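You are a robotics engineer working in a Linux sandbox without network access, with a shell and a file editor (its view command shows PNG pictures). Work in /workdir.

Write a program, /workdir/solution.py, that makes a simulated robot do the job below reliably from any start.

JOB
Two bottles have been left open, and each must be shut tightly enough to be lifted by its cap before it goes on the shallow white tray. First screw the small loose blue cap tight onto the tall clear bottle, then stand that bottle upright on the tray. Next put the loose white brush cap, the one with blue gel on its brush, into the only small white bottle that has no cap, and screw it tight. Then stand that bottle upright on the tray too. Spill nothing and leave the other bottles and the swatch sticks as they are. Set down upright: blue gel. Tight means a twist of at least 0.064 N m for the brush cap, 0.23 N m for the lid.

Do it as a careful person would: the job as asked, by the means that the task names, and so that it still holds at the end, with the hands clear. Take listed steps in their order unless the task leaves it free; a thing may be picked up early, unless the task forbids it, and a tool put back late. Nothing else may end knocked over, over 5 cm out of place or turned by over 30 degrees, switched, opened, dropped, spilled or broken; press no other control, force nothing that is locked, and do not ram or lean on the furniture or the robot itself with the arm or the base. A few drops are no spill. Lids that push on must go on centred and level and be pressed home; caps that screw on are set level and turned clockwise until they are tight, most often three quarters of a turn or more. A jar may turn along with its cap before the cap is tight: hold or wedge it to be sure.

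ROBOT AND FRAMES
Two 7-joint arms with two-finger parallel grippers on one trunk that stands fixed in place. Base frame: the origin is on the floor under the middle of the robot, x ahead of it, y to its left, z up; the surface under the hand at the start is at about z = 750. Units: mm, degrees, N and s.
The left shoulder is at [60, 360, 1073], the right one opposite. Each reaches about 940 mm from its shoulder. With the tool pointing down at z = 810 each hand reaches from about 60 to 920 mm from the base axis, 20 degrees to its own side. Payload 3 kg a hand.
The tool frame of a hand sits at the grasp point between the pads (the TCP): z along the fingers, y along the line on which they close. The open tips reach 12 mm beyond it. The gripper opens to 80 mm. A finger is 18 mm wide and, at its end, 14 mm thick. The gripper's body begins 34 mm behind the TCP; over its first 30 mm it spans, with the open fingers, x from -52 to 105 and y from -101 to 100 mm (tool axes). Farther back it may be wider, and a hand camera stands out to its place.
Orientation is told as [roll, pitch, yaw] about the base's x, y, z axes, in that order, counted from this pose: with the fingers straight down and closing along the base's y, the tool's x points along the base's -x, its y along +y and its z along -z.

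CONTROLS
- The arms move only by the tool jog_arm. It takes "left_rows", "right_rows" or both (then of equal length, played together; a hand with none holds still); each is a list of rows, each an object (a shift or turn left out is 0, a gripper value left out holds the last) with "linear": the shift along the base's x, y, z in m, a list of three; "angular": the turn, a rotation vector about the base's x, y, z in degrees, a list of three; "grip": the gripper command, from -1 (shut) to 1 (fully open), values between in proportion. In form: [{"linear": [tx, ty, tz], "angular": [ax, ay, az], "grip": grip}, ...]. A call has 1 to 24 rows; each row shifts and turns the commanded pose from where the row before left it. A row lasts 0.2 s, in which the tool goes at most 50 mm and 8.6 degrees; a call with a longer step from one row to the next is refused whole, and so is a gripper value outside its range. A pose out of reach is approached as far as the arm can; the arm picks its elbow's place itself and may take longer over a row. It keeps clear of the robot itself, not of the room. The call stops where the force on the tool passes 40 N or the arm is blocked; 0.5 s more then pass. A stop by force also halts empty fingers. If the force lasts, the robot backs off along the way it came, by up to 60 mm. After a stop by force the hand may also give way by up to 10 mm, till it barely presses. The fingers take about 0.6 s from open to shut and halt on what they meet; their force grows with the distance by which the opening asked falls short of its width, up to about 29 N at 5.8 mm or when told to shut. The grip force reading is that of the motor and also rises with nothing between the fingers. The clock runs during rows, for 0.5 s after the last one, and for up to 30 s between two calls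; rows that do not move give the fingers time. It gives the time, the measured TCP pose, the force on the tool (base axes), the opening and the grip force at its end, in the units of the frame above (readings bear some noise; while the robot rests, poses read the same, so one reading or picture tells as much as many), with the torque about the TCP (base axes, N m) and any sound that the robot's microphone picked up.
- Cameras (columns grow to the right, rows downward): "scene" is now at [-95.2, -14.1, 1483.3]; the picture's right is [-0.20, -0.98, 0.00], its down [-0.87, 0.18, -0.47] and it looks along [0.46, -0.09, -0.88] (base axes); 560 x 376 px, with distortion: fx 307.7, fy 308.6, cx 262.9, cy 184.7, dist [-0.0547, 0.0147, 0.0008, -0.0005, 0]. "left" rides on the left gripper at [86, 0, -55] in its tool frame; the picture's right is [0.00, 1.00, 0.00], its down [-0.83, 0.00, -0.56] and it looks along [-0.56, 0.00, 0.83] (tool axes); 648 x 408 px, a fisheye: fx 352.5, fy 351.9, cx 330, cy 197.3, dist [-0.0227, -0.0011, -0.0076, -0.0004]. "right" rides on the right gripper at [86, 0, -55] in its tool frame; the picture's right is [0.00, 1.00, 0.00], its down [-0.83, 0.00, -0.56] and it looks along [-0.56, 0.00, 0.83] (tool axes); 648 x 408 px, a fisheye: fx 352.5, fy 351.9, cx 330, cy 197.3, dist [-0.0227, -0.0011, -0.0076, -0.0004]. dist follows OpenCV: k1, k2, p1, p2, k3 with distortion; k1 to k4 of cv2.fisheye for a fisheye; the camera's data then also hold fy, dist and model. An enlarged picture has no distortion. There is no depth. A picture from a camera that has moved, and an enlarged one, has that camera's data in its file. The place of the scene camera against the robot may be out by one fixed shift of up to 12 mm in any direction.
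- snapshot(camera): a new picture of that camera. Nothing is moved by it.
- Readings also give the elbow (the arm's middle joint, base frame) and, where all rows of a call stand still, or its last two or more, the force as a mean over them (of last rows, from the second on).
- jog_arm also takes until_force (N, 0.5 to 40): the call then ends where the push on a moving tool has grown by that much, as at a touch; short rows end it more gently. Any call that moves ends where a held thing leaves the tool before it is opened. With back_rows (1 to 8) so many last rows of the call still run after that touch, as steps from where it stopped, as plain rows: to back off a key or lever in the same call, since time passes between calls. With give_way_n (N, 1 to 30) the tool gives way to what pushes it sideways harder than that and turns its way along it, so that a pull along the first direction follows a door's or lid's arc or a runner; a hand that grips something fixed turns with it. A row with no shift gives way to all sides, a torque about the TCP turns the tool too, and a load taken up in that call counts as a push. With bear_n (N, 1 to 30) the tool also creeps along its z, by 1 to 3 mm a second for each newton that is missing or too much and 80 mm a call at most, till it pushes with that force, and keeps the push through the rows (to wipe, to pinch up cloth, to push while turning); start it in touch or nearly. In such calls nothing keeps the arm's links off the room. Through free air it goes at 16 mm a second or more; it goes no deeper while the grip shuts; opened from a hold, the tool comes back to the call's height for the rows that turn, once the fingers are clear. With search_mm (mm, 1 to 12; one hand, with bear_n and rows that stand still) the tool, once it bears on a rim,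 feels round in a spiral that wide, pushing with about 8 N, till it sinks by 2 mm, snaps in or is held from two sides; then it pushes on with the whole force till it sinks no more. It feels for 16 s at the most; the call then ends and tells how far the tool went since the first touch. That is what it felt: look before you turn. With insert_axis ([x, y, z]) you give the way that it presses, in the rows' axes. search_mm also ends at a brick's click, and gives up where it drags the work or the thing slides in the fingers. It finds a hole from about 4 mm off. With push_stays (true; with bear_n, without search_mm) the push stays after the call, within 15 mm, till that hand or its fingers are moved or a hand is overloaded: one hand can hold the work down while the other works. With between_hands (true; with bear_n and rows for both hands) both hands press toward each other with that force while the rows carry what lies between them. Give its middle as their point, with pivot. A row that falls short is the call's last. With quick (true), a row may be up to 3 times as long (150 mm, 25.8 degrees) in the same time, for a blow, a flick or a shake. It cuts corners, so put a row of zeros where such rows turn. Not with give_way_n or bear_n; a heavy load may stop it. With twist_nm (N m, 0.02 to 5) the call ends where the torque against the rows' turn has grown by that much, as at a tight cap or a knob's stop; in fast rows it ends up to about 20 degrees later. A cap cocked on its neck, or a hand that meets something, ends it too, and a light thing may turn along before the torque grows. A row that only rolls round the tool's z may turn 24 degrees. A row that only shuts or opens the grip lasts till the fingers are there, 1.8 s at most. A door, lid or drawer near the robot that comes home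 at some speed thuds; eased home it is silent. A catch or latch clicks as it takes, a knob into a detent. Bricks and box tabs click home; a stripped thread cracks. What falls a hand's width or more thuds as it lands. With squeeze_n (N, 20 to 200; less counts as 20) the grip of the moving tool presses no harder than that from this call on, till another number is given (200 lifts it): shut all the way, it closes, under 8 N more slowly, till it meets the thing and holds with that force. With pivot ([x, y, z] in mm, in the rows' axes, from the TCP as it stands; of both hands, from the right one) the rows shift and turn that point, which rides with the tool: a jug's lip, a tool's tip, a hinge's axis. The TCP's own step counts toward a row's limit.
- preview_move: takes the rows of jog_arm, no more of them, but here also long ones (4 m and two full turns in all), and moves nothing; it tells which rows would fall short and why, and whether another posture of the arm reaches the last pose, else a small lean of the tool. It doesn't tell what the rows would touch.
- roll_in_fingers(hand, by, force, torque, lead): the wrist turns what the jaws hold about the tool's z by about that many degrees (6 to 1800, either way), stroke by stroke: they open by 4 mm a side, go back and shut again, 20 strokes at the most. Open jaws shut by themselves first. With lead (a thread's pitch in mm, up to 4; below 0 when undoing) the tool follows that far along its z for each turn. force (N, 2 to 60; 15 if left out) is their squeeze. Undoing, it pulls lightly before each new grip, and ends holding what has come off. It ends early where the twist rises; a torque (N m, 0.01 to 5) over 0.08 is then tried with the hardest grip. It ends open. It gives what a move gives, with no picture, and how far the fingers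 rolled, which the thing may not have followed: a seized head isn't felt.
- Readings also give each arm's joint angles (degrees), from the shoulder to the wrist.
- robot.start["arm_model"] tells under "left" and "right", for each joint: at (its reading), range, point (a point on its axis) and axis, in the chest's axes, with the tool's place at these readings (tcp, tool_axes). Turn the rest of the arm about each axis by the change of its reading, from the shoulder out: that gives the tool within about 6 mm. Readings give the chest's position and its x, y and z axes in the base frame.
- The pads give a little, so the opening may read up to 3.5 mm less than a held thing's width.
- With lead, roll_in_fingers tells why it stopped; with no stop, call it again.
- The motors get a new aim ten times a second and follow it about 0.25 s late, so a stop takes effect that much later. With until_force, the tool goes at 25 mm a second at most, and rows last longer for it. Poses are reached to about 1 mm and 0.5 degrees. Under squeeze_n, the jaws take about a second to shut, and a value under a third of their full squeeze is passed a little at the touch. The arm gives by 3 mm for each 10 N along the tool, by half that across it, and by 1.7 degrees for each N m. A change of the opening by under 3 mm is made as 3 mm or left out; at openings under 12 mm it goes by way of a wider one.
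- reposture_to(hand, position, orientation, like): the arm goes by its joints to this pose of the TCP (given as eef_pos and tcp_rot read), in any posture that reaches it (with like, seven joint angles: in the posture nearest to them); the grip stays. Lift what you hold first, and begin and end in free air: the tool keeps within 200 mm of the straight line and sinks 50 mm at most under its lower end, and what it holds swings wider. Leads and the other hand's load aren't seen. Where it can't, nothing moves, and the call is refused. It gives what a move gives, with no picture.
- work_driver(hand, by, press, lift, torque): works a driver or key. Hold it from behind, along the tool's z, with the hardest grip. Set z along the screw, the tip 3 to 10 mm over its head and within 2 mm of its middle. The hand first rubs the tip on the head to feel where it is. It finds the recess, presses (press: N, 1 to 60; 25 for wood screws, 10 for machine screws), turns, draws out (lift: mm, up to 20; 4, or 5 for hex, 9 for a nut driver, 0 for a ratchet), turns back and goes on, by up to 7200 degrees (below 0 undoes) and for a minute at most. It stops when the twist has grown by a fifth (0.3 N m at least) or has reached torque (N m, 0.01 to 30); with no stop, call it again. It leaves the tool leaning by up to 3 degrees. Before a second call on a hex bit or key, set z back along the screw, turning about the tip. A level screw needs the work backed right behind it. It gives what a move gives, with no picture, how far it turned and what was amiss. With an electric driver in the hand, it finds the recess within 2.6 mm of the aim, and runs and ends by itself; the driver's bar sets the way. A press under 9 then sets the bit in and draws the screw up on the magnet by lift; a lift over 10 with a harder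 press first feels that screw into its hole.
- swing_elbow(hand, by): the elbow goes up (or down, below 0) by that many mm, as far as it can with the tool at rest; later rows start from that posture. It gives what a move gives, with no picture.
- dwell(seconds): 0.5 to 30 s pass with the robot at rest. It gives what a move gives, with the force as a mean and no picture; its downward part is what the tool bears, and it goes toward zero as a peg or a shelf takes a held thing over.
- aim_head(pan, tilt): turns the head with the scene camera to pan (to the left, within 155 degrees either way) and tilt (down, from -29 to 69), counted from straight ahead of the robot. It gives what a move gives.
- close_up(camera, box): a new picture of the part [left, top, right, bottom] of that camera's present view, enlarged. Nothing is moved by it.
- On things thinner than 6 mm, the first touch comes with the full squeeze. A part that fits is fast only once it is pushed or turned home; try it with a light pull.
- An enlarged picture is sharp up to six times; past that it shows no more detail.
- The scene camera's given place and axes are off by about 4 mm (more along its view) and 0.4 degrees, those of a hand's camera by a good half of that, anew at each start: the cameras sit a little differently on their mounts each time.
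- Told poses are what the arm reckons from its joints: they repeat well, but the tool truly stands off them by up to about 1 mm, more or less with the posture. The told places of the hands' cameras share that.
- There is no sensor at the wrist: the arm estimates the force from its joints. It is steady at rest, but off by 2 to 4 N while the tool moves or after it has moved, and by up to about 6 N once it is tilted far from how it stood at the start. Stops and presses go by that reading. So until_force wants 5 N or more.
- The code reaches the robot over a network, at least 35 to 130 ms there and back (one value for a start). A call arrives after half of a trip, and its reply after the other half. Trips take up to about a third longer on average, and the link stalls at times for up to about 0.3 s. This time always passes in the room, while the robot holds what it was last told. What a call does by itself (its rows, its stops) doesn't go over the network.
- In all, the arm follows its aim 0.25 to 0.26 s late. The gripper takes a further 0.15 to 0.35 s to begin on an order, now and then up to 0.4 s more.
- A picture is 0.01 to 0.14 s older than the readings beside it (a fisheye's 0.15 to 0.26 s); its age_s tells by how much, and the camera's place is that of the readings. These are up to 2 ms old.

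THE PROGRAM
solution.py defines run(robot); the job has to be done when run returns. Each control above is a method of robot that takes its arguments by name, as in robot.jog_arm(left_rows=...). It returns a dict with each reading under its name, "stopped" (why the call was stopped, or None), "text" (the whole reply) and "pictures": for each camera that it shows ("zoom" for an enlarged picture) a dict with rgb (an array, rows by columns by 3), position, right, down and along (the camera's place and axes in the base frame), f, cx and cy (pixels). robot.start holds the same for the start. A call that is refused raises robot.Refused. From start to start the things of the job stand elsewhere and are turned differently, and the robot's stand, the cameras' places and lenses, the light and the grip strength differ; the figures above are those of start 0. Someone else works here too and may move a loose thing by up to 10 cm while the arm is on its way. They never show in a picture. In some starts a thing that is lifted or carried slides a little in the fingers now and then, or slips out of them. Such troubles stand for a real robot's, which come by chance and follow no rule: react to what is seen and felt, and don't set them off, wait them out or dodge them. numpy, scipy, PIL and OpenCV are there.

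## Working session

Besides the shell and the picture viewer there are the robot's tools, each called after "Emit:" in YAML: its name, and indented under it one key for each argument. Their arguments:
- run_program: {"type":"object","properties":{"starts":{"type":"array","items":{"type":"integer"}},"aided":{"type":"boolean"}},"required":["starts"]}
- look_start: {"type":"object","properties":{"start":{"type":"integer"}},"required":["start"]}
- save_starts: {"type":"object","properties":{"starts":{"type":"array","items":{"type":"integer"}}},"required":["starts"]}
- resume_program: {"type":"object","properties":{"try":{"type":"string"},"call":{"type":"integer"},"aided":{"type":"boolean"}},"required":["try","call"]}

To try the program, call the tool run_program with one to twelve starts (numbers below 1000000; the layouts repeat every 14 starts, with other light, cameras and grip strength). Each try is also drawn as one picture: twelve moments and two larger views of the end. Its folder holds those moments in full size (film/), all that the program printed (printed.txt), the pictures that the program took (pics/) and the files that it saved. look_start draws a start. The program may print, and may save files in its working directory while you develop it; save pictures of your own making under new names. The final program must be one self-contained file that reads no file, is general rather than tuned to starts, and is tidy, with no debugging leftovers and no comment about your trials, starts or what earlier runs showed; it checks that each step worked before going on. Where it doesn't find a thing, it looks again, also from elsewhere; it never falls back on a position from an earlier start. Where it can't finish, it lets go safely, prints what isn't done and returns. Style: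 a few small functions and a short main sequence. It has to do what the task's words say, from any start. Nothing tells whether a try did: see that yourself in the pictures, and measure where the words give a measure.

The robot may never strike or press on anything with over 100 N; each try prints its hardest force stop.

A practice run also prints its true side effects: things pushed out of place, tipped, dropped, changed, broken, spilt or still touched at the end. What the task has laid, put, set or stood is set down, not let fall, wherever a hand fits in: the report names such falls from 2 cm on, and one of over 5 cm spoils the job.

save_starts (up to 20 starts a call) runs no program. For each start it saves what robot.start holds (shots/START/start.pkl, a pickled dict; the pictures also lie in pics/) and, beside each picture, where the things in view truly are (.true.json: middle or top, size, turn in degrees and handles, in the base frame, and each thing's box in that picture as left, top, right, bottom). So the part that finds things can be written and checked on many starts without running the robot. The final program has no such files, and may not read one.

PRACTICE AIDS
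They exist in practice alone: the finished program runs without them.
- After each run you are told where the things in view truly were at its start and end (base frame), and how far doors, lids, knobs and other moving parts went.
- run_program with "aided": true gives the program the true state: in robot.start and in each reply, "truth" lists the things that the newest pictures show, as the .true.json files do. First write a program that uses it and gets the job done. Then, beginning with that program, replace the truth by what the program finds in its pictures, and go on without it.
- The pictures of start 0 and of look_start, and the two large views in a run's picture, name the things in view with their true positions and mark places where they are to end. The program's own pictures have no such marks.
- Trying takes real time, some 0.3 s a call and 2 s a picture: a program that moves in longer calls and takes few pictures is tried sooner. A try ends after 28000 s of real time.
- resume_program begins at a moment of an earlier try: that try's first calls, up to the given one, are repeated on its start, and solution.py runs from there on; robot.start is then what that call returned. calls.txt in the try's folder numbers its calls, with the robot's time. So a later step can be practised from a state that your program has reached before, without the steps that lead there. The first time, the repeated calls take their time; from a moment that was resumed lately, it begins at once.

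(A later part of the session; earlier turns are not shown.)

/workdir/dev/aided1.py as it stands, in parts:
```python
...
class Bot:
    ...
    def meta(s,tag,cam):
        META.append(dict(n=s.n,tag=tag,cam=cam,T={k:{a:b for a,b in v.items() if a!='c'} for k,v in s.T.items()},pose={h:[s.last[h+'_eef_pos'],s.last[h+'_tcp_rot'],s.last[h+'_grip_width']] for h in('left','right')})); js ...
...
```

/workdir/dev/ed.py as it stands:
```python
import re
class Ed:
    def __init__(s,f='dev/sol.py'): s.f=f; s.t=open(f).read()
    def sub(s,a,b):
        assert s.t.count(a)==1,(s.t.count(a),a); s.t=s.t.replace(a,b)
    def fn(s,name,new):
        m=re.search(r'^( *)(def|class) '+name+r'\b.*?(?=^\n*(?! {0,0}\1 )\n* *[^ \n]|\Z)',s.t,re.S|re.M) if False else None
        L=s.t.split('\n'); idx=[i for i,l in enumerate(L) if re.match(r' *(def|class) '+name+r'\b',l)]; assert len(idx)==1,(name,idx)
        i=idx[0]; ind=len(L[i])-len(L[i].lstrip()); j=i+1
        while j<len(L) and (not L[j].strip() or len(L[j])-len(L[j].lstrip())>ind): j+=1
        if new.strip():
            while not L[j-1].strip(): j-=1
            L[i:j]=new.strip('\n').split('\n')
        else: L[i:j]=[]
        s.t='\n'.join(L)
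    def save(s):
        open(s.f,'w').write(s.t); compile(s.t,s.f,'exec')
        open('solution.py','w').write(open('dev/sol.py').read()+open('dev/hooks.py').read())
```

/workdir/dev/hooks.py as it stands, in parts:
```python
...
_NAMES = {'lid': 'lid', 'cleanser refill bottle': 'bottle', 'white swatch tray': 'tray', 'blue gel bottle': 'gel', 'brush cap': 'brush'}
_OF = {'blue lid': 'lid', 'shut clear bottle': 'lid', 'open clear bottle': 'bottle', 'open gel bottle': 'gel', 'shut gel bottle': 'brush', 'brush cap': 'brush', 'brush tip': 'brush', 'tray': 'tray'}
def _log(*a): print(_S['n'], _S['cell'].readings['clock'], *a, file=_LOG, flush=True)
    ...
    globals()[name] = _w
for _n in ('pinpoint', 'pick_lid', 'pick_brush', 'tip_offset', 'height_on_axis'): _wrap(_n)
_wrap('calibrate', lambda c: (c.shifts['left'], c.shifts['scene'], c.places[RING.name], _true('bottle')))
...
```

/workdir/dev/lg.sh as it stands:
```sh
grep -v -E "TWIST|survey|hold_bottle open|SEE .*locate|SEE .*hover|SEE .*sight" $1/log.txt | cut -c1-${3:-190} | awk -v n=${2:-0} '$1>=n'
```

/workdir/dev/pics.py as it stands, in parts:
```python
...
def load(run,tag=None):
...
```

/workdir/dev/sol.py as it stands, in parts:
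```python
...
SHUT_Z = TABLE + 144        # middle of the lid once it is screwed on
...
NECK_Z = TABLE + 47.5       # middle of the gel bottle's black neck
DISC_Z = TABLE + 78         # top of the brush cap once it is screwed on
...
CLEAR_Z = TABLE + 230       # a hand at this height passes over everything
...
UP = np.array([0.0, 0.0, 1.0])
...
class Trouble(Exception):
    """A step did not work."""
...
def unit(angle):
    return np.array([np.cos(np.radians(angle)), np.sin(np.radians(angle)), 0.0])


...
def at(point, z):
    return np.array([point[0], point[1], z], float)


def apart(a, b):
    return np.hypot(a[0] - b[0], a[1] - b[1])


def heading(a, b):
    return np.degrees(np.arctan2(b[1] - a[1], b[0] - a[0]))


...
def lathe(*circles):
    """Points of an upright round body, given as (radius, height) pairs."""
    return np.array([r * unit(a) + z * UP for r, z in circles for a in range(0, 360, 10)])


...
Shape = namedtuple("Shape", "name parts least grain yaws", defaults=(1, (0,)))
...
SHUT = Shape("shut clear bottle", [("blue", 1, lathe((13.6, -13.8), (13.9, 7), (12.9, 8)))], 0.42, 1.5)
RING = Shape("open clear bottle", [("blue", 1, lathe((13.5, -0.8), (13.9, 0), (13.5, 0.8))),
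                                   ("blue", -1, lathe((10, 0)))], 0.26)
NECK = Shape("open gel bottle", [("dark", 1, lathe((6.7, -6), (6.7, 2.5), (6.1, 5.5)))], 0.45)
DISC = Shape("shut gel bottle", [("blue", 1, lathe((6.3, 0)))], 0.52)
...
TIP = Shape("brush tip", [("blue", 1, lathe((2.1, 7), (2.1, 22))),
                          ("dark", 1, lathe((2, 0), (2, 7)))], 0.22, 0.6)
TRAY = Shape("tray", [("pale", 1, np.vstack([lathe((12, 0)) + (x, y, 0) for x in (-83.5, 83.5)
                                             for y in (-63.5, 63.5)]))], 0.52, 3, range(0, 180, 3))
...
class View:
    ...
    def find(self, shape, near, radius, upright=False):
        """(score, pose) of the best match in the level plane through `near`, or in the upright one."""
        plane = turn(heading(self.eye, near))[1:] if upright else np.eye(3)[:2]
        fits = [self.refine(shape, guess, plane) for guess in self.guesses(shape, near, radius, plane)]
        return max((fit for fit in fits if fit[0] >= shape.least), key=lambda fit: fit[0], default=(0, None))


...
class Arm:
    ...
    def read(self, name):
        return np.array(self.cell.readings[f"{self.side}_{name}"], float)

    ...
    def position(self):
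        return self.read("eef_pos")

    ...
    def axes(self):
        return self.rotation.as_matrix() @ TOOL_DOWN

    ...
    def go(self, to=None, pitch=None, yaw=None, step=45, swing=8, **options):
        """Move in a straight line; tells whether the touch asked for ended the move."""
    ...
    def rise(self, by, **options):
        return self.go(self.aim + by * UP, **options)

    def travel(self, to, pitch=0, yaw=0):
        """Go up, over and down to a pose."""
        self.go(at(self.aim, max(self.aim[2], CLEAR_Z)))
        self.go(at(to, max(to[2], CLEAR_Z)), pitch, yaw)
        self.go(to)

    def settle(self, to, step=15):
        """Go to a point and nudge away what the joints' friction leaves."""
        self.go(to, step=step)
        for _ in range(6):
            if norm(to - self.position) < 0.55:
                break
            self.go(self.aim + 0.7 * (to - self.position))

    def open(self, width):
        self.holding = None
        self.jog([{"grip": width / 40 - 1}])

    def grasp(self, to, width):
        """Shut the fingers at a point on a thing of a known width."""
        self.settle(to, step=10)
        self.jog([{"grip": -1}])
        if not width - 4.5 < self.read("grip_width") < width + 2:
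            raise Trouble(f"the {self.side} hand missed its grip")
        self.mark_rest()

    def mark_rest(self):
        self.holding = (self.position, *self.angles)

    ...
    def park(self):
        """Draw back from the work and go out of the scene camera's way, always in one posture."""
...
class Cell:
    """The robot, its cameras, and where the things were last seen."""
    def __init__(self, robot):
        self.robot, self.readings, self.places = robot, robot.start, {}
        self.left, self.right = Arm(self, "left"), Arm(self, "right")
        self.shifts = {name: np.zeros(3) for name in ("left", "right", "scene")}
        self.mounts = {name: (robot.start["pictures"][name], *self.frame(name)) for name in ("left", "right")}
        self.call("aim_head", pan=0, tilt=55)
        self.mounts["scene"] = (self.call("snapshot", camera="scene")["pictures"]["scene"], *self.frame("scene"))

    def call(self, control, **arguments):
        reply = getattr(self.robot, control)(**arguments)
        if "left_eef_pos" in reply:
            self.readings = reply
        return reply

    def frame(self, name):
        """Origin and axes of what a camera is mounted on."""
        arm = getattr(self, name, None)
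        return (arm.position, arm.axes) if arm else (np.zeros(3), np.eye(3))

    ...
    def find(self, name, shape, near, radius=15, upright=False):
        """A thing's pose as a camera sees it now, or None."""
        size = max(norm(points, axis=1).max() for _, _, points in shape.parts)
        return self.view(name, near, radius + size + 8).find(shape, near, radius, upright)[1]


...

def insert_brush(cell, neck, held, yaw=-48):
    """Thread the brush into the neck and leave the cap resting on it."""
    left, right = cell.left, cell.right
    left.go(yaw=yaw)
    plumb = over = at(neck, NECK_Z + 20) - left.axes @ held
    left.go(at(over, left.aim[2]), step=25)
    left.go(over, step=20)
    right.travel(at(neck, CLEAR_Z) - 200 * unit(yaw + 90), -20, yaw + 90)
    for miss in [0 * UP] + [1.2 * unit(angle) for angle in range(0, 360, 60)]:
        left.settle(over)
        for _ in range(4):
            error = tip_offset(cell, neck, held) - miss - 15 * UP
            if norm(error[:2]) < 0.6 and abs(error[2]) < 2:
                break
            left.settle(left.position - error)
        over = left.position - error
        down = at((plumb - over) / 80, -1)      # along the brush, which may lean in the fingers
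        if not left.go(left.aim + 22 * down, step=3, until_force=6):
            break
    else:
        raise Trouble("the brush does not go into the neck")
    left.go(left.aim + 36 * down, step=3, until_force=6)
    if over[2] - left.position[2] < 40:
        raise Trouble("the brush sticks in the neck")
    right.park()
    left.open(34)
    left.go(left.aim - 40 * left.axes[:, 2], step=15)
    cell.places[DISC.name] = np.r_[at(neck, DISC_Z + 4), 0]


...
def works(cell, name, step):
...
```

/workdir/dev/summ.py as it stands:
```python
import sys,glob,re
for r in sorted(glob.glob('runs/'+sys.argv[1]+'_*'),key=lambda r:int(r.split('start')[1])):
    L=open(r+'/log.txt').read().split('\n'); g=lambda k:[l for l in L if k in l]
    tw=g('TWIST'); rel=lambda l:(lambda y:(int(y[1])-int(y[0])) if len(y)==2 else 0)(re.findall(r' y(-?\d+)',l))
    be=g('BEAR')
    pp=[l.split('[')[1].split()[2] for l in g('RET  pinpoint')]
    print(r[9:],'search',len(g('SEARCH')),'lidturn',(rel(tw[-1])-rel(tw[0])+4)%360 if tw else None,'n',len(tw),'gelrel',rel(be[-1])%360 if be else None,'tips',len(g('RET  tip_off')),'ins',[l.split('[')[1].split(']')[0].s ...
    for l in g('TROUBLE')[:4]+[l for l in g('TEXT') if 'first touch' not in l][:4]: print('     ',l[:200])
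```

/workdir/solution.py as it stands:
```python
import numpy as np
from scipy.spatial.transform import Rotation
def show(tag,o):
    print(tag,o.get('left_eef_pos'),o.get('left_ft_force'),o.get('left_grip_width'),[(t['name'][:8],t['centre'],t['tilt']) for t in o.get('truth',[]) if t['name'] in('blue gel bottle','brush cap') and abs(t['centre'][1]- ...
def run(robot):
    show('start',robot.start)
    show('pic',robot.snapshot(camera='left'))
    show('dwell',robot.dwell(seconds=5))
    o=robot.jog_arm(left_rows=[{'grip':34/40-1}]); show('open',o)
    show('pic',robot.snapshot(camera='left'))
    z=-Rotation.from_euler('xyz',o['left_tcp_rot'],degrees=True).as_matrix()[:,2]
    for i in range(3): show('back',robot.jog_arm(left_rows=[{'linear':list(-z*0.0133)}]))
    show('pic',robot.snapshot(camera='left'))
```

Emit:
resume_program:
  try: "021_start107"
  call: 277
  aided: true

```text
start 107: the program ran to its end; ended at 348 s after 8 calls; force stops 0; side effects: none; picture: runs/022_start107/film.png
truly, at the start (base frame, mm): cleanser refill bottle middle [383.0, -39.0, 824.0], turned 38.0 degrees; white swatch tray middle [387.0, -210.0, 756.0], turned 100.0 degrees; blue gel bottle middle [704.0, 161.0, 777.0], turned -4.0 degrees; cleanser dispenser lid middle [732.0, -125.0, 850.0], turned to 0.0 degrees (shut 0.0, open 125.0); remover dispenser lid middle [742.0, -225.0, 850.0], turned to 0.0 degrees (shut 0.0, open 125.0); lint-free wipe middle [589.0, -191.0, 750.0], its own corners [[561.0, -156.0, 750.0], [555.0, -218.0, 751.0], [617.0, -226.0, 750.0], [623.0, -164.0, 751.0]], 100% lying open; drill switch middle [585.0, -309.0, 773.0], slid to 0.0 (shut 0.0, open 7.0); lint-free wipe middle [606.0, -116.0, 750.0], its own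 corners [[572.0, -87.0, 750.0], [578.0, -149.0, 750.0], [640.0, -145.0, 750.0], [634.0, -83.0, 750.0]], 100% lying open; nail drill middle [585.0, -320.0, 760.0], turned -90.0 degrees; glass brush dish middle [655.0, -265.0, 768.0], turned -90.0 degrees; cleanser dispenser middle [735.0, -125.0, 800.0], turned -90.0 degrees; remover dispenser middle [745.0, -225.0, 800.0], turned -90.0 degrees; purple swatch stick middle [626.0, -35.0, 753.0], turned -178.0 degrees; brush cap middle [775.0, 225.0, 793.0], turned -102.0 degrees; orange swatch stick middle [632.0, -3.0, 753.0], turned 178.0 degrees; buffing block middle [645.0, -360.0, 762.0], turned -86.0 degrees
truly, at the end (base frame, mm): cleanser refill bottle middle [393.0, -252.0, 828.0], turned 37.0 degrees; white swatch tray middle [387.0, -210.0, 756.0], turned 100.0 degrees; blue gel bottle middle [704.0, 161.0, 777.0], turned -4.0 degrees; brush cap middle [703.0, 161.0, 800.0], turned 27.0 degrees; flowered work mat middle [708.0, 170.0, 751.0], turned -90.0 degrees; brush cap middle [731.0, 104.0, 793.0], turned -117.0 degrees; blue swatch stick middle [686.0, 242.0, 753.0], turned -119.0 degrees; brush cap middle [775.0, 225.0, 793.0], turned -102.0 degrees; green swatch stick middle [631.0, 137.0, 753.0], turned -177.0 degrees; green gel bottle middle [731.0, 104.0, 777.0], turned -117.0 degrees; pink gel bottle middle [775.0, 225.0, 777.0], turned -102.0 degrees; brush cap middle [743.0, 51.0, 793.0], turned -50.0 degrees; brush cap middle [838.0, 150.0, 793.0], turned -74.0 degrees; yellow gel bottle middle [743.0, 51.0, 777.0], turned -50.0 degrees; white gel bottle middle [838.0, 150.0, 777.0], turned -74.0 degrees; brush cap middle [828.0, 290.0, 793.0], turned -100.0 degrees
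truly, parts that move: cleanser dispenser lid turns from 0 (shut) to 125 (open) degrees: 0 at the start, 0 to 0 on the way, 0 at the end; remover dispenser lid turns from 0 (shut) to 125 (open) degrees: 0 at the start, 0 to 0 on the way, 0 at the end; drill switch slides from 0 (shut) to 7 (open) mm: 0 at the start, 0 to 0 on the way, 0 at the end; drill bit turns from 0 (shut) to 360 (open) degrees: -0 at the start, -0 to -0 on the way, -0 at the end; ninety-nine second button slides from 0 (shut) to 2 (open) mm: -0 at the start, -0 to -0 on the way, -0 at the end; sixty second button slides from 0 (shut) to 2 (open) mm: -0 at the start, -0 to -0 on the way, -0 at the end; thirty second button slides from 0 (shut) to 2 (open) mm: -0 at the start, -0 to -0 on the way, -0 at the end
start [698.2, 166.3, 826.2] [-0.2, -0.8, 2.5] 17.3 [('blue gel', [704.0, 161.0, 777.0], 0), ('brush ca', [703.0, 161.0, 805.0], 2), ('brush ca', [838.0, 150.0, 793.0], 0)]
pic None None None [('blue gel', [704.0, 161.0, 777.0], 0), ('brush ca', [703.0, 161.0, 805.0], 2), ('brush ca', [838.0, 150.0, 793.0], 0)]
dwell [697.8, 166.2, 826.1] [0.1, -1.2, 1.8] 17.3 [('blue gel', [704.0, 161.0, 777.0], 0), ('brush ca', [702.0, 161.0, 805.0], 2), ('brush ca', [838.0, 150.0, 793.0], 0)]
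open [697.8, 166.2, 826.1] [0.0, -1.1, 1.8] 34.3 [('blue gel', [704.0, 161.0, 777.0], 0), ('brush ca', [703.0, 161.0, 800.0], 14), ('brush ca', [838.0, 150.0, 793.0], 0)]
pic None None None [('blue gel', [704.0, 161.0, 777.0], 0), ('brush ca', [703.0, 161.0, 800.0], 14), ('brush ca', [838.0, 150.0, 793.0], 0)]
back [689.9, 173.6, 834.1] [0.2, -1.6, 1.2] 34.3 [('blue gel', [704.0, 161.0, 777.0], 0), ('brush ca', [703.0, 161.0, 800.0], 14), ('brush ca', [838.0, 150.0, 793.0], 0)]
back [684.0, 181.3, 843.2] [-0.5, -1.4, 0.9] 34.3 [('blue gel', [704.0, 161.0, 777.0], 0), ('brush ca', [703.0, 161.0, 800.0], 14), ('brush ca', [838.0, 150.0, 793.0], 0)]
back [676.8, 189.3, 852.0] [-0.2, -1.3, 1.3] 34.3 [('blue gel', [704.0, 161.0, 777.0], 0), ('brush ca', [703.0, 161.0, 800.0], 14), ('brush ca', [838.0, 150.0, 793.0], 0)]
pic None None None [('blue gel', [704.0, 161.0, 777.0], 0), ('brush ca', [703.0, 161.0, 800.0], 14), ('brush ca', [838.0, 150.0, 793.0], 0)]
```

```bash
cd /workdir; python3 - <<'E'
import sys; sys.path.insert(0,'dev')
from ed import Ed
e=Ed()
e.sub('''TRAY = Shape(''','''STEM = Shape("brush stem", [("blue", 1, lathe((1.9, -1), (1.9, 9)))], 0.2, 0.6)
TRAY = Shape(''')
e.fn('tip_offset','''
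def brush_offset(cell, neck, part, held):
    """From the neck to a part of the brush, by the two hands' cameras, which look at right angles."""
    offset = np.zeros(3)
    for name in ("right", "left"):
        view = cell.view(name, neck[:3] + 20 * UP, 40)
        seen = view.find(NECK._replace(least=0.3), neck, 10, upright=True)[1]
        brush = view.find(part, cell.left.position + cell.left.axes @ held, 14, upright=True)[1]
        if seen is None or brush is None:
            raise Trouble(f"the {part.name} is not over the gel bottle's neck")
        across = unit(heading(view.eye, neck) + 90)
        offset += across * (across @ (brush - seen)[:3])
        offset[2] = brush[2] - seen[2]
    return offset


def lower_brush(cell, neck, part, held, by, least):
    """Centre a part of the brush over the neck and go down; where it catches, try beside that."""
    left, over = cell.left, cell.left.position
    for miss in [0 * UP] + [unit(angle) for angle in (0, 120, 240, 60, 180, 300)]:
        for _ in range(5):
            left.settle(over)
            over = left.position + miss - at(brush_offset(cell, neck, part, held), 0)
            if apart(over, left.position) < 0.55:
                break
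        left.rise(-by, step=3, until_force=6)
        if over[2] - left.position[2] > least:
            return
    raise Trouble(f"the {part.name} does not go into the neck")
''')
e.fn('insert_brush','''
def insert_brush(cell, neck, held, yaw=-48):
    """Thread the brush into the neck and leave the cap resting on the thread."""
    left, right = cell.left, cell.right
    left.go(yaw=yaw)
    over = at(neck, NECK_Z + 20) - left.axes @ held
    left.go(at(over, left.aim[2]), step=25)
    left.go(over, step=20)
    right.travel(at(neck, CLEAR_Z) - 200 * unit(yaw + 90), -20, yaw + 90)
    left.rise(15 - brush_offset(cell, neck, TIP, held)[2])
    lower_brush(cell, neck, TIP, held, by=31, least=27)
    lower_brush(cell, neck, STEM, held + 21.5 * UP @ left.axes, by=26, least=14.5)
    right.park()
    left.open(34)
    left.go(left.aim - 40 * left.axes[:, 2], step=15)
    cell.places[DISC.name] = np.r_[at(neck, DISC_Z + 4), 0]
''')
e.save()
e=Ed('dev/hooks.py')
e.sub("'tip_offset'","'brush_offset'"); e.sub("'brush tip': 'brush',","'brush tip': 'brush', 'brush stem': 'brush',")
e.save()
E
sed -i "s/RET  tip_off/RET  brush_off/; s/TOUCH insert/TOUCH insert_brush/" dev/summ.py
grep -n "RET  pinpoint" runs/021_start107/log.txt | head -3;  grep -n "RET  calib" runs/021_start1{07,17,19,20}/log.txt | cut -c1-150; for s in 107 117 119 120; do grep -m1 "open gel" runs/021_start$s/log.txt | cut -c1-100; done
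```

```text
106:204 234.1 RET  pinpoint [380.8 -38.9 894.1   0. ] 
111:219 255.5 RET  pinpoint [ 391.6 -252.1  897.9    0. ] 
137:293 359.3 RET  pinpoint [712.7 156.2 832.4   0. ] 
runs/021_start107/log.txt:12:41 46.1 RET  calibrate None (array([-0.7, -0.4,  2.6]), array([-3.4,  2.1,  0. ]), array([381.7, -38.7, 881. ,   0. ]), '
runs/021_start117/log.txt:13:41 44.3 RET  calibrate None (array([-1.5,  1. , -2.4]), array([-4.7,  1.5,  0. ]), array([422.1,  35.4, 881. ,   0. ]), '
runs/021_start119/log.txt:11:40 43.7 RET  calibrate None (array([-0.2, -1.5, -0.4]), array([-12.5,   0.9,   0. ]), array([272.8,  -1.1, 881. ,   0. ])
runs/021_start120/log.txt:12:41 45.8 RET  calibrate None (array([-2.4,  0.3, -3.7]), array([-7. ,  4.2,  0. ]), array([380.6, -26.1, 881. ,   0. ]), '
229 262.8 SEE  hover/locate/survey open gel bottle 0.66 [704.8 161.4 797.5   0. ] | gel [704.0, 161.
231 244.4 SEE  hover/locate/survey open gel bottle 0.55 [654.9 264.3 797.5   0. ] | gel [654.0, 261.
224 249.1 SEE  hover/locate/survey open gel bottle 0.55 [609.  209.9 797.5   0. ] | gel [604.0, 211.
225 249.2 SEE  hover/locate/survey open gel bottle 0.65 [655.6 210.1 797.5   0. ] | gel [654.0, 211.
```

```bash
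cd /workdir; cat > dev/slips.py <<'E'
import sys,glob,json,numpy as np
for r in sorted(sum([glob.glob('runs/'+a+'_*') for a in sys.argv[1:]],[])):
    M=json.load(open(r+'/meta.json')); L=open(r+'/log.txt').read().split('\n')
    for l in L:
        if 'TEXT' in l and 'left the tool' in l:
            n=int(l.split()[0]); k='lid' if '_lid' in l else 'bottle' if 'clear' in l else 'gel' if 'gel' in l else 'brush'
            f=lambda t:(t['centre'],t['yaw'],t['tilt'])
            a=[f(m['T'][k]) for m in M if m['n']<n and k in m['T']][-1]; b=[f(m['T'][k]) for m in M if m['n']>n+25][0]
            g=[x for x in L if 'GRIP' in x and int(x.split()[0])<n][-1]
            print(r[5:],k,l.split('stopped in')[1][:7],'dt %.1f'%(float(l.split()[1])-float(g.split()[1])),a,'->',b)
E
python3 dev/slips.py 019 020 021; python3 - <<'E'
import sys; sys.path.insert(0,'dev')
from ed import Ed
e=Ed()
e.sub('''        self.mounts = {name: (robot.start["pictures"][name], *self.frame(name)) for name in ("left", "right")}
        self.call("aim_head", pan=0, tilt=55)
        self.mounts["scene"] = (self.call("snapshot", camera="scene")["pictures"]["scene"], *self.frame("scene"))
''','''        self.call("aim_head", pan=0, tilt=55)
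        self.mounts = {name: (self.call("snapshot", camera=name)["pictures"][name], *self.frame(name))
                       for name in self.shifts}
''')
e.fn('run','''
STEPS = [("put the lid on the clear bottle", put_lid_on),
         ("screw the lid tight", tighten_lid),
         ("stand the clear bottle on the tray", place_clear_bottle),
         ("put the brush cap into the gel bottle", put_brush_in),
         ("screw the brush cap tight", tighten_brush),
         ("stand the gel bottle on the tray", place_gel_bottle)]


def run(robot):
    cell, steps = Cell(robot), list(STEPS)
    for _ in range(8):
        if steps and works(cell, "clear the hands", clear_hands):
            while steps and works(cell, *steps[0]):
                del steps[0]
    works(cell, "clear the hands", clear_hands)
    print(f"Not done: {'; '.join(name for name, _ in steps)}." if steps else "Both bottles are shut and on the tray.")
''')
e.save()
E
cat > dev/res.py <<'E'
"""res.py TRY first last [extra.py]: build solution.py that runs STEPS[first:last] with the try's calibration"""
import sys,re
t,a,b=sys.argv[1:4]; extra=open(sys.argv[4]).read() if len(sys.argv)>4 else ''
l=[l for l in open('runs/'+t+'/log.txt') if 'RET  calibrate' in l][-1]; A=re.findall(r'array\((\[.*?\])\)',l)
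open('solution.py','w').write(open('dev/sol.py').read()+open('dev/hooks.py').read()+f'''
STEPS[:] = STEPS[{a}:{b}]
_init = Cell.__init__
def _i(self, robot):
    _init(self, robot); self.shifts['left'] += {A[0]}; self.shifts['scene'] += {A[1]}
    self.places[RING.name] = np.array({A[2]}); self.places[SHUT.name] = np.r_[at({A[2]}, SHUT_Z), 0]
Cell.__init__ = _i
'''+extra)
E
for s in 107 117 119 120; do grep -B3 -m1 "open gel" runs/021_start$s/log.txt | cut -c1-60; done; sed -n 218,226p runs/021_start119/calls.txt
```

```text
019_start100 bottle  row 12 dt 3.9 ([357.0, -28.0, 824.0], 37.0, 0) -> ([355.0, -110.0, 824.0], 38.0, 0)
019_start100 brush  row 6  dt 1.7 ([578.0, 226.0, 760.0], -47.0, 91) -> ([656.0, 210.0, 853.0], 26.0, 1)
019_start104 gel  row 3  dt 1.4 ([619.0, 267.0, 777.0], 57.0, 0) -> ([620.0, 269.0, 777.0], 55.0, 0)
019_start105 gel  row 3  dt 1.3 ([607.0, 205.0, 777.0], 57.0, 0) -> ([606.0, 205.0, 777.0], 61.0, 0)
020_start113 lid  row 4  dt 1.3 ([400.0, 180.0, 758.0], -90.0, 0) -> ([382.0, 169.0, 758.0], -86.0, 0)
020_start113 gel  row 5  dt 2.7 ([725.0, 253.0, 777.0], 55.0, 0) -> ([685.0, 255.0, 778.0], 53.0, 2)
021_start115 gel  row 3  dt 1.3 ([658.0, 207.0, 777.0], 57.0, 0) -> ([659.0, 206.0, 777.0], 48.0, 0)
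219 255.5 SEE  place_clear_bottle/pinpoint/sights shut clear
219 255.5 RET  pinpoint [ 391.6 -252.1  897.9    0. ] 
226 262.8 SEE  place_clear_bottle/find_tray/survey tray 0.81
229 262.8 SEE  hover/locate/survey open gel bottle 0.66 [704
222 237.5 RET  pinpoint [ 347.  -159.6  897.6    0. ] 
229 244.4 SEE  place_clear_bottle/find_tray/survey tray 0.85
230 244.4 SEE  place_clear_bottle/find_tray/survey tray 0.54
231 244.4 SEE  hover/locate/survey open gel bottle 0.55 [654
214 240.2 SEE  place_clear_bottle/pinpoint/sights shut clear
214 240.2 RET  pinpoint [ 293.7 -225.2  897.3    0. ] 
222 249.1 SEE  place_clear_bottle/find_tray/survey tray 0.77
224 249.1 SEE  hover/locate/survey open gel bottle 0.55 [609
215 240.0 SEE  place_clear_bottle/pinpoint/sights shut clear
215 240.0 RET  pinpoint [ 292.8 -324.8  897.8    0. ] 
223 249.2 SEE  place_clear_bottle/find_tray/survey tray 0.79
225 249.2 SEE  hover/locate/survey open gel bottle 0.65 [655
218 247.7 s jog_arm
219 249.1 s reposture_to
220 249.6 s close_up
221 250.8 s close_up
222 252.1 s close_up
223 253.3 s close_up
224 254.6 s close_up
225 255.3 s close_up
226 256.1 s close_up
```

```bash
cd /workdir; python3 dev/res.py 021_start119 3 4
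```

```text
(no output)
```

Emit:
resume_program:
  try: "021_start119"
  call: 219
  aided: true

```text
start 119: the program ran to its end; ended at 361 s after 85 calls; force stops 0; side effects: none; picture: runs/023_start119/film.png
truly, at the start (base frame, mm): cleanser refill bottle middle [272.0, 0.0, 824.0], turned 96.0 degrees; white swatch tray middle [336.0, -210.0, 756.0], turned -163.0 degrees; blue gel bottle middle [604.0, 211.0, 777.0], turned -4.0 degrees; remover dispenser lid middle [642.0, -175.0, 850.0], turned to 0.0 degrees (shut 0.0, open 125.0); cleanser dispenser lid middle [632.0, -75.0, 850.0], turned to 0.0 degrees (shut 0.0, open 125.0); remover dispenser middle [645.0, -175.0, 800.0], turned -90.0 degrees; cleanser dispenser middle [635.0, -75.0, 800.0], turned -90.0 degrees; glass brush dish middle [555.0, -215.0, 768.0], turned -90.0 degrees; mixer cup middle [785.0, -110.0, 816.0], slid to -0.0 (shut 0.0, open 4.0); drill switch middle [485.0, -259.0, 773.0], slid to 0.0 (shut 0.0, open 7.0); buffing block middle [545.0, -310.0, 762.0], turned -86.0 degrees; mixer switch middle [743.0, -110.0, 785.0], turned to -12.0 degrees (shut -12.0, open 12.0); nail art brush middle [597.0, -303.0, 754.0], turned -87.0 degrees; nail drill middle [485.0, -270.0, 760.0], turned -90.0 degrees; tips drawer middle [886.0, -301.0, 878.0], slid to 0.0 (shut 0.0, open 115.0); lint-free wipe middle [489.0, -141.0, 750.0], its own corners [[461.0, -106.0, 750.0], [455.0, -168.0, 751.0], [517.0, -176.0, 750.0], [523.0, -114.0, 751.0]], 100% lying open
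truly, at the end (base frame, mm): cleanser refill bottle middle [293.0, -224.0, 828.0], turned 95.0 degrees; white swatch tray middle [336.0, -210.0, 756.0], turned -163.0 degrees; blue gel bottle middle [604.0, 212.0, 777.0], turned -6.0 degrees; ninety-nine second button middle [625.0, 559.0, 843.0], slid to -0.0 (shut 0.0, open 2.0); dusting brush middle [530.0, -450.0, 787.0], turned -90.0 degrees; sixty second button middle [625.0, 595.0, 843.0], slid to -0.0 (shut 0.0, open 2.0); thirty second button middle [625.0, 631.0, 843.0], slid to -0.0 (shut 0.0, open 2.0); emery board middle [465.0, -455.0, 752.0], turned -89.0 degrees; yellow swatch stick middle [545.0, 426.0, 753.0], turned 179.0 degrees; brush pot middle [615.0, -425.0, 793.0], turned -90.0 degrees; drill bit middle [485.0, -355.0, 760.0], turned to -0.0 degrees (shut 0.0, open 360.0); gel curing lamp middle [680.0, 595.0, 796.0], turned -90.0 degrees; curing lamp tray middle [657.0, 595.0, 762.0], slid to 0.0 (shut 0.0, open 125.0); brush cap middle [715.0, 405.0, 793.0], turned -102.0 degrees; lid middle [293.0, -224.0, 897.0], turned 152.0 degrees; buffing block middle [545.0, -310.0, 762.0], turned -86.0 degrees
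truly, parts that move: remover dispenser lid turns from 0 (shut) to 125 (open) degrees: 0 at the start, 0 to 0 on the way, 0 at the end; cleanser dispenser lid turns from 0 (shut) to 125 (open) degrees: 0 at the start, 0 to 0 on the way, 0 at the end; mixer cup slides from 0 (shut) to 4 (open) mm: -0 at the start, -0 to -0 on the way, -0 at the end; drill switch slides from 0 (shut) to 7 (open) mm: 0 at the start, 0 to 0 on the way, 0 at the end; mixer switch turns from -12 (shut) to 12 (open) degrees: -12 at the start, -12 to -12 on the way, -12 at the end; tips drawer slides from 0 (shut) to 115 (open) mm: 0 at the start, 0 to 0 on the way, 0 at the end; ninety-nine second button slides from 0 (shut) to 2 (open) mm: -0 at the start, -0 to -0 on the way, -0 at the end; sixty second button slides from 0 (shut) to 2 (open) mm: -0 at the start, -0 to -0 on the way, -0 at the end
Both bottles are shut and on the tray.
```

```bash
cd /workdir; sh dev/lg.sh runs/023_start119 0 180 | grep -v "open gel" | sed 's/insert_brush\///'
```

```text
39 300.8 GRIP pick_brush [514.9 211.4 768.6] 17.5 28.0
41 306.6 RET  pick_brush [34.7 -0.  40. ] 
48 318.9 SEE  brush_offset brush tip 0.40 [607.  207.5 827.9   0. ] | brush [607.0, 210.0, 853.0] y26 t2
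49 318.9 SEE  brush_offset brush tip 0.52 [606.1 210.8 818.2   0. ] | brush [607.0, 210.0, 853.0] y26 t2
49 318.9 RET  brush_offset [ 3.1 -0.5 21.8] 
52 322.0 SEE  lower_brush/brush_offset brush tip 0.35 [607.1 207.7 820.9   0. ] | brush [607.0, 210.0, 846.0] y26 t2
53 322.0 SEE  lower_brush/brush_offset brush tip 0.53 [606.2 210.8 811.2   0. ] | brush [607.0, 210.0, 846.0] y26 t2
53 322.0 RET  brush_offset [ 3.  -0.5 14.7] 
61 329.0 SEE  lower_brush/brush_offset brush tip 0.34 [604.1 207.9 821.2   0. ] | brush [604.0, 210.0, 846.0] y26 t2
62 329.0 SEE  lower_brush/brush_offset brush tip 0.53 [603.1 211.  811.    0. ] | brush [604.0, 210.0, 846.0] y26 t2
62 329.0 RET  brush_offset [ 0.2 -0.6 14.5] 
64 331.2 SEE  lower_brush/brush_offset brush tip 0.34 [604.1 208.9 821.2   0. ] | brush [604.0, 211.0, 846.0] y26 t2
65 331.2 SEE  lower_brush/brush_offset brush tip 0.53 [603.4 211.9 811.    0. ] | brush [604.0, 211.0, 846.0] y26 t2
65 331.2 RET  brush_offset [ 0.2  0.5 14.4] 
66 335.3 TOUCH lower_brush False [596.6, 217.2, 832.3] [-3.7, -2.3, -0.1] | brush [604.0, 211.0, 815.0] y26 t2
68 336.1 SEE  lower_brush/brush_offset brush stem 0.39 [603.9 208.8 805.    0. ] | brush [604.0, 211.0, 815.0] y26 t2
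69 336.1 SEE  lower_brush/brush_offset brush stem 0.69 [602.7 211.5 804.7   0. ] | brush [604.0, 211.0, 815.0] y26 t2
69 336.1 RET  brush_offset [-0.3  0.   7.8] 
70 339.6 TOUCH lower_brush True [596.4, 217.6, 814.8] [-4.0, -1.1, 1.1] | brush [604.0, 211.0, 798.0] y26 t2
```

```bash
cd /workdir; grep -E "GRIP" runs/021_start119/log.txt | cut -c1-70; cat > dev/x_drop.py <<'E'

def run(robot):
    cell = Cell(robot); left = cell.left; rng = np.random.default_rng(1); home = left.position; left.mark_rest()
    def true(): return [t for t in cell.call('snapshot', camera='left')['truth'] if t['name'] == 'blue gel bottle']
    for k in range(24):
        n = 1 + k % 8
        left.go(at(left.aim, home[2] + 21), step=8); left.go(at(home, left.aim[2]), step=15)
        left.holding = None
        left.jog([{'linear': [-0.015, 0, 0], 'grip': -1 if i < n - 1 else 0.8} for i in range(n + 2)])
        left.rise(50); t = true()
        print(k, n, [(x['centre'], x['yaw'], x['tilt']) for x in t])
        if not t or t[0]['tilt'] > 30: break
        left.open(40); left.go(at(t[0]['centre'], left.aim[2])); left.grasp(at(t[0]['centre'], 820), 18.5)
E
python3 dev/res.py 021_start119 5 6 dev/x_drop.py
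```

```text
69 76.7 GRIP put_lid_on/hold_bottle [273.2  -0.9 821.4] 54.0 28.1
79 89.4 GRIP put_lid_on/pick_lid [300.5 128.6 764.5] 27.0 28.3
147 160.2 GRIP tighten_lid/regrasp_lid [273.9  -1.  900.8] 26.8 27.9
203 223.0 GRIP place_clear_bottle [273.7  -1.2 896.2] 26.8 28.4
252 297.2 GRIP pick_brush [514.8 211.9 768.2] 17.5 28.1
298 360.6 GRIP tighten_brush/seat_brush [605.2 209.9 826.6] 17.0 28.3
311 378.2 GRIP tighten_brush [605.3 209.8 819.9] 18.0 28.3
325 403.4 GRIP tighten_brush [607.7 207.8 820.1] 18.0 27.9
339 428.1 GRIP tighten_brush [605.4 205.5 820.2] 18.0 27.7
352 447.9 GRIP tighten_brush [607.9 206.7 819.6] 18.0 27.4
365 466.9 GRIP tighten_brush [609.1 205.6 819.5] 18.0 28.5
402 516.7 GRIP place_gel_bottle [610.9 206.3 819.6] 17.5 27.8
```

Emit:
resume_program:
  try: "021_start119"
  call: 402
  aided: true

```text
start 119: the program crashed; ended at 523 s after 8 calls; force stops 0; side effects: none; picture: runs/024_start119/film.png
truly, at the start (base frame, mm): cleanser refill bottle middle [272.0, 0.0, 824.0], turned 96.0 degrees; white swatch tray middle [336.0, -210.0, 756.0], turned -163.0 degrees; blue gel bottle middle [604.0, 211.0, 777.0], turned -4.0 degrees; remover dispenser lid middle [642.0, -175.0, 850.0], turned to 0.0 degrees (shut 0.0, open 125.0); cleanser dispenser lid middle [632.0, -75.0, 850.0], turned to 0.0 degrees (shut 0.0, open 125.0); remover dispenser middle [645.0, -175.0, 800.0], turned -90.0 degrees; cleanser dispenser middle [635.0, -75.0, 800.0], turned -90.0 degrees; glass brush dish middle [555.0, -215.0, 768.0], turned -90.0 degrees; mixer cup middle [785.0, -110.0, 816.0], slid to -0.0 (shut 0.0, open 4.0); drill switch middle [485.0, -259.0, 773.0], slid to 0.0 (shut 0.0, open 7.0); buffing block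 middle [545.0, -310.0, 762.0], turned -86.0 degrees; mixer switch middle [743.0, -110.0, 785.0], turned to -12.0 degrees (shut -12.0, open 12.0); nail art brush middle [597.0, -303.0, 754.0], turned -87.0 degrees; nail drill middle [485.0, -270.0, 760.0], turned -90.0 degrees; tips drawer middle [886.0, -301.0, 878.0], slid to 0.0 (shut 0.0, open 115.0); lint-free wipe middle [489.0, -141.0, 750.0], its own corners [[461.0, -106.0, 750.0], [455.0, -168.0, 751.0], [517.0, -176.0, 750.0], [523.0, -114.0, 751.0]], 100% lying open
truly, at the end (base frame, mm): cleanser refill bottle middle [293.0, -224.0, 828.0], turned 95.0 degrees; white swatch tray middle [336.0, -210.0, 756.0], turned -163.0 degrees; blue gel bottle middle [602.0, 211.0, 777.0], turned 72.0 degrees; brush cap middle [602.0, 211.0, 793.0], turned -75.0 degrees; brush cap middle [631.0, 154.0, 793.0], turned -117.0 degrees; green swatch stick middle [530.0, 186.0, 753.0], turned -178.0 degrees; flowered work mat middle [608.0, 220.0, 751.0], turned -90.0 degrees; green gel bottle middle [631.0, 154.0, 777.0], turned -117.0 degrees; brush cap middle [675.0, 276.0, 793.0], turned -102.0 degrees; brush cap middle [644.0, 101.0, 793.0], turned -50.0 degrees; blue swatch stick middle [586.0, 292.0, 753.0], turned -119.0 degrees; pink gel bottle middle [675.0, 276.0, 777.0], turned -102.0 degrees; yellow gel bottle middle [644.0, 101.0, 777.0], turned -50.0 degrees; brush cap middle [738.0, 200.0, 793.0], turned -74.0 degrees; pink swatch stick middle [528.0, 78.0, 753.0], turned -179.0 degrees; white gel bottle middle [738.0, 200.0, 777.0], turned -74.0 degrees
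truly, parts that move: remover dispenser lid turns from 0 (shut) to 125 (open) degrees: 0 at the start, 0 to 0 on the way, 0 at the end; cleanser dispenser lid turns from 0 (shut) to 125 (open) degrees: 0 at the start, 0 to 0 on the way, 0 at the end; mixer cup slides from 0 (shut) to 4 (open) mm: -0 at the start, -0 to -0 on the way, -0 at the end; drill switch slides from 0 (shut) to 7 (open) mm: 0 at the start, 0 to 0 on the way, 0 at the end; mixer switch turns from -12 (shut) to 12 (open) degrees: -12 at the start, -12 to -12 on the way, -12 at the end; tips drawer slides from 0 (shut) to 115 (open) mm: 0 at the start, 0 to 0 on the way, 0 at the end; ninety-nine second button slides from 0 (shut) to 2 (open) mm: -0 at the start, -0 to -0 on the way, -0 at the end; sixty second button slides from 0 (shut) to 2 (open) mm: -0 at the start, -0 to -0 on the way, -0 at the end
Traceback (most recent call last):
  File "solution.py", line 814, in run
    left.rise(50); t = true()
    ~~~~~~~~~^^^^
  File "solution.py", line 241, in rise
    return self.go(self.aim + by * UP, **options)
           ~~~~~~~^^^^^^^^^^^^^^^^^^^^^^^^^^^^^^^
  File "solution.py", line 237, in go
    raise Trouble(f"the {self.side} arm does not reach {to.round()}")
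<run_path>.Trouble: the left arm does not reach [611. 206. 891.]
```

```bash
cd /workdir; sed -i 's/        left.rise(50); t = true()/        left.aim = left.position; left.rise(50); t = true()/; s/left.go(at(home, left.aim\[2\]), step=15)/left.go(at(home, left.aim[2]), yaw=0, step=15)/' dev/x_drop.py; python3 dev/res.py 021_start119 5 6 dev/x_drop.py
```

```text
(no output)
```

Emit:
resume_program:
  try: "021_start119"
  call: 402
  aided: true

```text
start 119: the program ran to its end; ended at 846 s after 268 calls; force stops 0; side effects: gel blue/cap is still touched; picture: runs/025_start119/film.png
truly, at the start (base frame, mm): cleanser refill bottle middle [272.0, 0.0, 824.0], turned 96.0 degrees; white swatch tray middle [336.0, -210.0, 756.0], turned -163.0 degrees; blue gel bottle middle [604.0, 211.0, 777.0], turned -4.0 degrees; remover dispenser lid middle [642.0, -175.0, 850.0], turned to 0.0 degrees (shut 0.0, open 125.0); cleanser dispenser lid middle [632.0, -75.0, 850.0], turned to 0.0 degrees (shut 0.0, open 125.0); remover dispenser middle [645.0, -175.0, 800.0], turned -90.0 degrees; cleanser dispenser middle [635.0, -75.0, 800.0], turned -90.0 degrees; glass brush dish middle [555.0, -215.0, 768.0], turned -90.0 degrees; mixer cup middle [785.0, -110.0, 816.0], slid to -0.0 (shut 0.0, open 4.0); drill switch middle [485.0, -259.0, 773.0], slid to 0.0 (shut 0.0, open 7.0); buffing block middle [545.0, -310.0, 762.0], turned -86.0 degrees; mixer switch middle [743.0, -110.0, 785.0], turned to -12.0 degrees (shut -12.0, open 12.0); nail art brush middle [597.0, -303.0, 754.0], turned -87.0 degrees; nail drill middle [485.0, -270.0, 760.0], turned -90.0 degrees; tips drawer middle [886.0, -301.0, 878.0], slid to 0.0 (shut 0.0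, open 115.0); lint-free wipe middle [489.0, -141.0, 750.0], its own corners [[461.0, -106.0, 750.0], [455.0, -168.0, 751.0], [517.0, -176.0, 750.0], [523.0, -114.0, 751.0]], 100% lying open
truly, at the end (base frame, mm): cleanser refill bottle middle [293.0, -224.0, 828.0], turned 95.0 degrees; white swatch tray middle [336.0, -210.0, 756.0], turned -163.0 degrees; blue gel bottle middle [493.0, 207.0, 778.0], turned -148.0 degrees; brush cap middle [493.0, 207.0, 794.0], turned 64.0 degrees; green swatch stick middle [516.0, 176.0, 753.0], turned 178.0 degrees; flowered work mat middle [608.0, 220.0, 751.0], turned -90.0 degrees; blue swatch stick middle [586.0, 292.0, 753.0], turned -119.0 degrees; brush cap middle [631.0, 154.0, 793.0], turned -117.0 degrees; pink swatch stick middle [528.0, 78.0, 753.0], turned -179.0 degrees; green gel bottle middle [631.0, 154.0, 777.0], turned -117.0 degrees; orange swatch stick middle [532.0, 47.0, 753.0], turned 178.0 degrees; brush cap middle [644.0, 101.0, 793.0], turned -50.0 degrees; yellow gel bottle middle [644.0, 101.0, 777.0], turned -50.0 degrees; brush cap middle [675.0, 276.0, 793.0], turned -102.0 degrees; pink gel bottle middle [675.0, 276.0, 777.0], turned -102.0 degrees; purple swatch stick middle [526.0, 15.0, 753.0], turned -178.0 degrees
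truly, parts that move: remover dispenser lid turns from 0 (shut) to 125 (open) degrees: 0 at the start, 0 to 0 on the way, 0 at the end; cleanser dispenser lid turns from 0 (shut) to 125 (open) degrees: 0 at the start, 0 to 0 on the way, 0 at the end; mixer cup slides from 0 (shut) to 4 (open) mm: -0 at the start, -0 to -0 on the way, -0 at the end; drill switch slides from 0 (shut) to 7 (open) mm: 0 at the start, 0 to 0 on the way, 0 at the end; mixer switch turns from -12 (shut) to 12 (open) degrees: -12 at the start, -12 to -12 on the way, -12 at the end; tips drawer slides from 0 (shut) to 115 (open) mm: 0 at the start, 0 to 0 on the way, 0 at the end
0 1 [([600.0, 206.0, 777.0], -141.0, 0)]
1 2 [([580.0, 206.0, 777.0], -141.0, 0)]
2 3 [([565.0, 206.0, 777.0], -141.0, 0)]
3 4 [([553.0, 206.0, 777.0], -141.0, 0)]
4 5 [([541.0, 207.0, 777.0], -141.0, 0)]
5 6 [([531.0, 207.0, 777.0], -141.0, 0)]
6 7 [([506.0, 208.0, 777.0], -140.0, 0)]
7 8 [([494.0, 206.0, 777.0], -140.0, 0)]
8 1 [([596.0, 204.0, 777.0], -143.0, 0)]
9 2 [([590.0, 206.0, 777.0], -142.0, 0)]
10 3 [([571.0, 207.0, 777.0], -142.0, 0)]
11 4 [([547.0, 206.0, 777.0], -138.0, 0)]
12 5 [([540.0, 205.0, 777.0], -138.0, 0)]
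13 6 [([524.0, 203.0, 777.0], -148.0, 0)]
14 7 [([515.0, 208.0, 777.0], -146.0, 0)]
15 8 [([490.0, 208.0, 777.0], -146.0, 0)]
16 1 [([594.0, 207.0, 777.0], -145.0, 0)]
17 2 [([585.0, 207.0, 777.0], -145.0, 0)]
18 3 [([569.0, 203.0, 777.0], -149.0, 0)]
19 4 [([542.0, 207.0, 777.0], -149.0, 0)]
20 5 [([533.0, 206.0, 777.0], -149.0, 0)]
21 6 [([526.0, 206.0, 777.0], -149.0, 0)]
22 7 [([504.0, 206.0, 777.0], -149.0, 0)]
23 8 [([493.0, 207.0, 777.0], -149.0, 0)]
```

```bash
cd /workdir; cat > dev/x_drop2.py <<'E'

def run(robot):
    cell = Cell(robot); left = cell.left; home = left.position; left.mark_rest(); ring = cell.places[RING.name]
    def true(): return [t for t in cell.call('snapshot', camera='left')['truth'] if t['name'] == 'lid']
    for k in range(24):
        n = 3 + k % 8
        left.rise(10); left.go(at(home + (60, 40, 0), left.aim[2]), yaw=0, step=25); left.rise(-8)
        left.holding = None
        way = [[0, 0, 0.02]] * 9 + [[0.025, 0, 0]] * 6
        left.jog([{'linear': way[i], 'grip': -1 if i < n - 1 + k // 16 else 0.8} for i in range(n + 2 + k // 16)])
        left.aim = left.position; left.go(at(left.aim, 950)); time.sleep(3); t = true()
        print(k, n, [(x['centre'], x['yaw'], x['tilt']) for x in t])
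        if not t or t[0]['tilt'] > 30: break
        left.open(48); left.go(at(t[0]['centre'], left.aim[2])); left.go(at(t[0]['centre'], 790)); left.grasp(at(t[0]['centre'], 764.5), 28)
E
python3 dev/res.py 021_start119 5 6 dev/x_drop2.py
```

```text
(no output)
```

Emit:
resume_program:
  try: "021_start119"
  call: 79
  aided: true

```text
start 119: the program ran to its end; ended at 148 s after 44 calls; force stops 0; side effects: cleanser bottle is still touched; picture: runs/026_start119/film.png
truly, at the start (base frame, mm): cleanser refill bottle middle [272.0, 0.0, 824.0], turned 96.0 degrees; white swatch tray middle [336.0, -210.0, 756.0], turned -163.0 degrees; blue gel bottle middle [604.0, 211.0, 777.0], turned -4.0 degrees; remover dispenser lid middle [642.0, -175.0, 850.0], turned to 0.0 degrees (shut 0.0, open 125.0); cleanser dispenser lid middle [632.0, -75.0, 850.0], turned to 0.0 degrees (shut 0.0, open 125.0); remover dispenser middle [645.0, -175.0, 800.0], turned -90.0 degrees; cleanser dispenser middle [635.0, -75.0, 800.0], turned -90.0 degrees; glass brush dish middle [555.0, -215.0, 768.0], turned -90.0 degrees; mixer cup middle [785.0, -110.0, 816.0], slid to -0.0 (shut 0.0, open 4.0); drill switch middle [485.0, -259.0, 773.0], slid to 0.0 (shut 0.0, open 7.0); buffing block middle [545.0, -310.0, 762.0], turned -86.0 degrees; mixer switch middle [743.0, -110.0, 785.0], turned to -12.0 degrees (shut -12.0, open 12.0); nail art brush middle [597.0, -303.0, 754.0], turned -87.0 degrees; nail drill middle [485.0, -270.0, 760.0], turned -90.0 degrees; tips drawer middle [886.0, -301.0, 878.0], slid to 0.0 (shut 0.0, open 115.0); lint-free wipe middle [489.0, -141.0, 750.0], its own corners [[461.0, -106.0, 750.0], [455.0, -168.0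, 751.0], [517.0, -176.0, 750.0], [523.0, -114.0, 751.0]], 100% lying open
truly, at the end (base frame, mm): cleanser refill bottle middle [273.0, -1.0, 824.0], turned 96.0 degrees; white swatch tray middle [336.0, -210.0, 756.0], turned -163.0 degrees; blue gel bottle middle [604.0, 211.0, 777.0], turned -4.0 degrees; lid middle [255.0, 45.0, 758.0], turned -94.0 degrees; brush cap middle [528.0, 226.0, 760.0], turned -47.0 degrees; lint-free wipe middle [506.0, -66.0, 750.0], its own corners [[472.0, -37.0, 750.0], [478.0, -99.0, 750.0], [540.0, -95.0, 750.0], [534.0, -33.0, 750.0]], 100% lying open; purple swatch stick middle [526.0, 15.0, 753.0], turned -178.0 degrees; green swatch stick middle [531.0, 187.0, 753.0], turned -177.0 degrees; orange swatch stick middle [532.0, 47.0, 753.0], turned 178.0 degrees; lint-free wipe middle [489.0, -141.0, 750.0], its own corners [[461.0, -106.0, 750.0], [455.0, -168.0, 751.0], [517.0, -176.0, 750.0], [523.0, -114.0, 751.0]], 100% lying open; pink swatch stick middle [528.0, 78.0, 753.0], turned -179.0 degrees; brush cap middle [631.0, 154.0, 793.0], turned -117.0 degrees; blue swatch stick middle [586.0, 292.0, 753.0], turned -119.0 degrees; flowered work mat middle [608.0, 220.0, 751.0], turned -90.0 degrees; brush cap middle [644.0, 101.0, 793.0], turned -50.0 degrees; green gel bottle middle [631.0, 154.0, 777.0], turned -117.0 degrees
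truly, parts that move: remover dispenser lid turns from 0 (shut) to 125 (open) degrees: 0 at the start, 0 to 0 on the way, 0 at the end; cleanser dispenser lid turns from 0 (shut) to 125 (open) degrees: 0 at the start, 0 to 0 on the way, 0 at the end; mixer cup slides from 0 (shut) to 4 (open) mm: -0 at the start, -0 to -0 on the way, -0 at the end; drill switch slides from 0 (shut) to 7 (open) mm: 0 at the start, 0 to 0 on the way, 0 at the end; mixer switch turns from -12 (shut) to 12 (open) degrees: -12 at the start, -12 to -12 on the way, -12 at the end; tips drawer slides from 0 (shut) to 115 (open) mm: 0 at the start, 0 to 0 on the way, 0 at the end; ninety-nine second button slides from 0 (shut) to 2 (open) mm: -0 at the start, -0 to -0 on the way, -0 at the end; sixty second button slides from 0 (shut) to 2 (open) mm: -0 at the start, -0 to -0 on the way, -0 at the end
0 3 [([372.0, 159.0, 758.0], 12.0, 0)]
1 4 [([361.0, 168.0, 758.0], 12.0, 0)]
2 5 [([360.0, 167.0, 758.0], 12.0, 0)]
3 6 [([255.0, 45.0, 758.0], -94.0, 180)]
```

```bash
cd /workdir; python3 - <<'E'
import re
t=open('dev/x_drop2.py').read()
t=t.replace("if not t or t[0]['tilt'] > 30: break","if not t or t[0]['centre'][2] < 740 or apart(t[0]['centre'], ring) < 100: break")
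t=t.replace("n = 3 + k % 8","n = 6 + k % 6").replace("(60, 40, 0)","(60, 200, 0)")
t=t.replace("left.go(at(t[0]['centre'], 790));","left.go(at(t[0]['centre'], 800), yaw=-40 * (k % 4)); cell.find('left', LID, at(t[0]['centre'], LID_Z))\n        if 30 < t[0]['tilt'] < 150: break\n       ")
open('dev/x_drop2.py','w').write(t)
E
python3 dev/res.py 021_start119 5 6 dev/x_drop2.py
```

```text
(no output)
```

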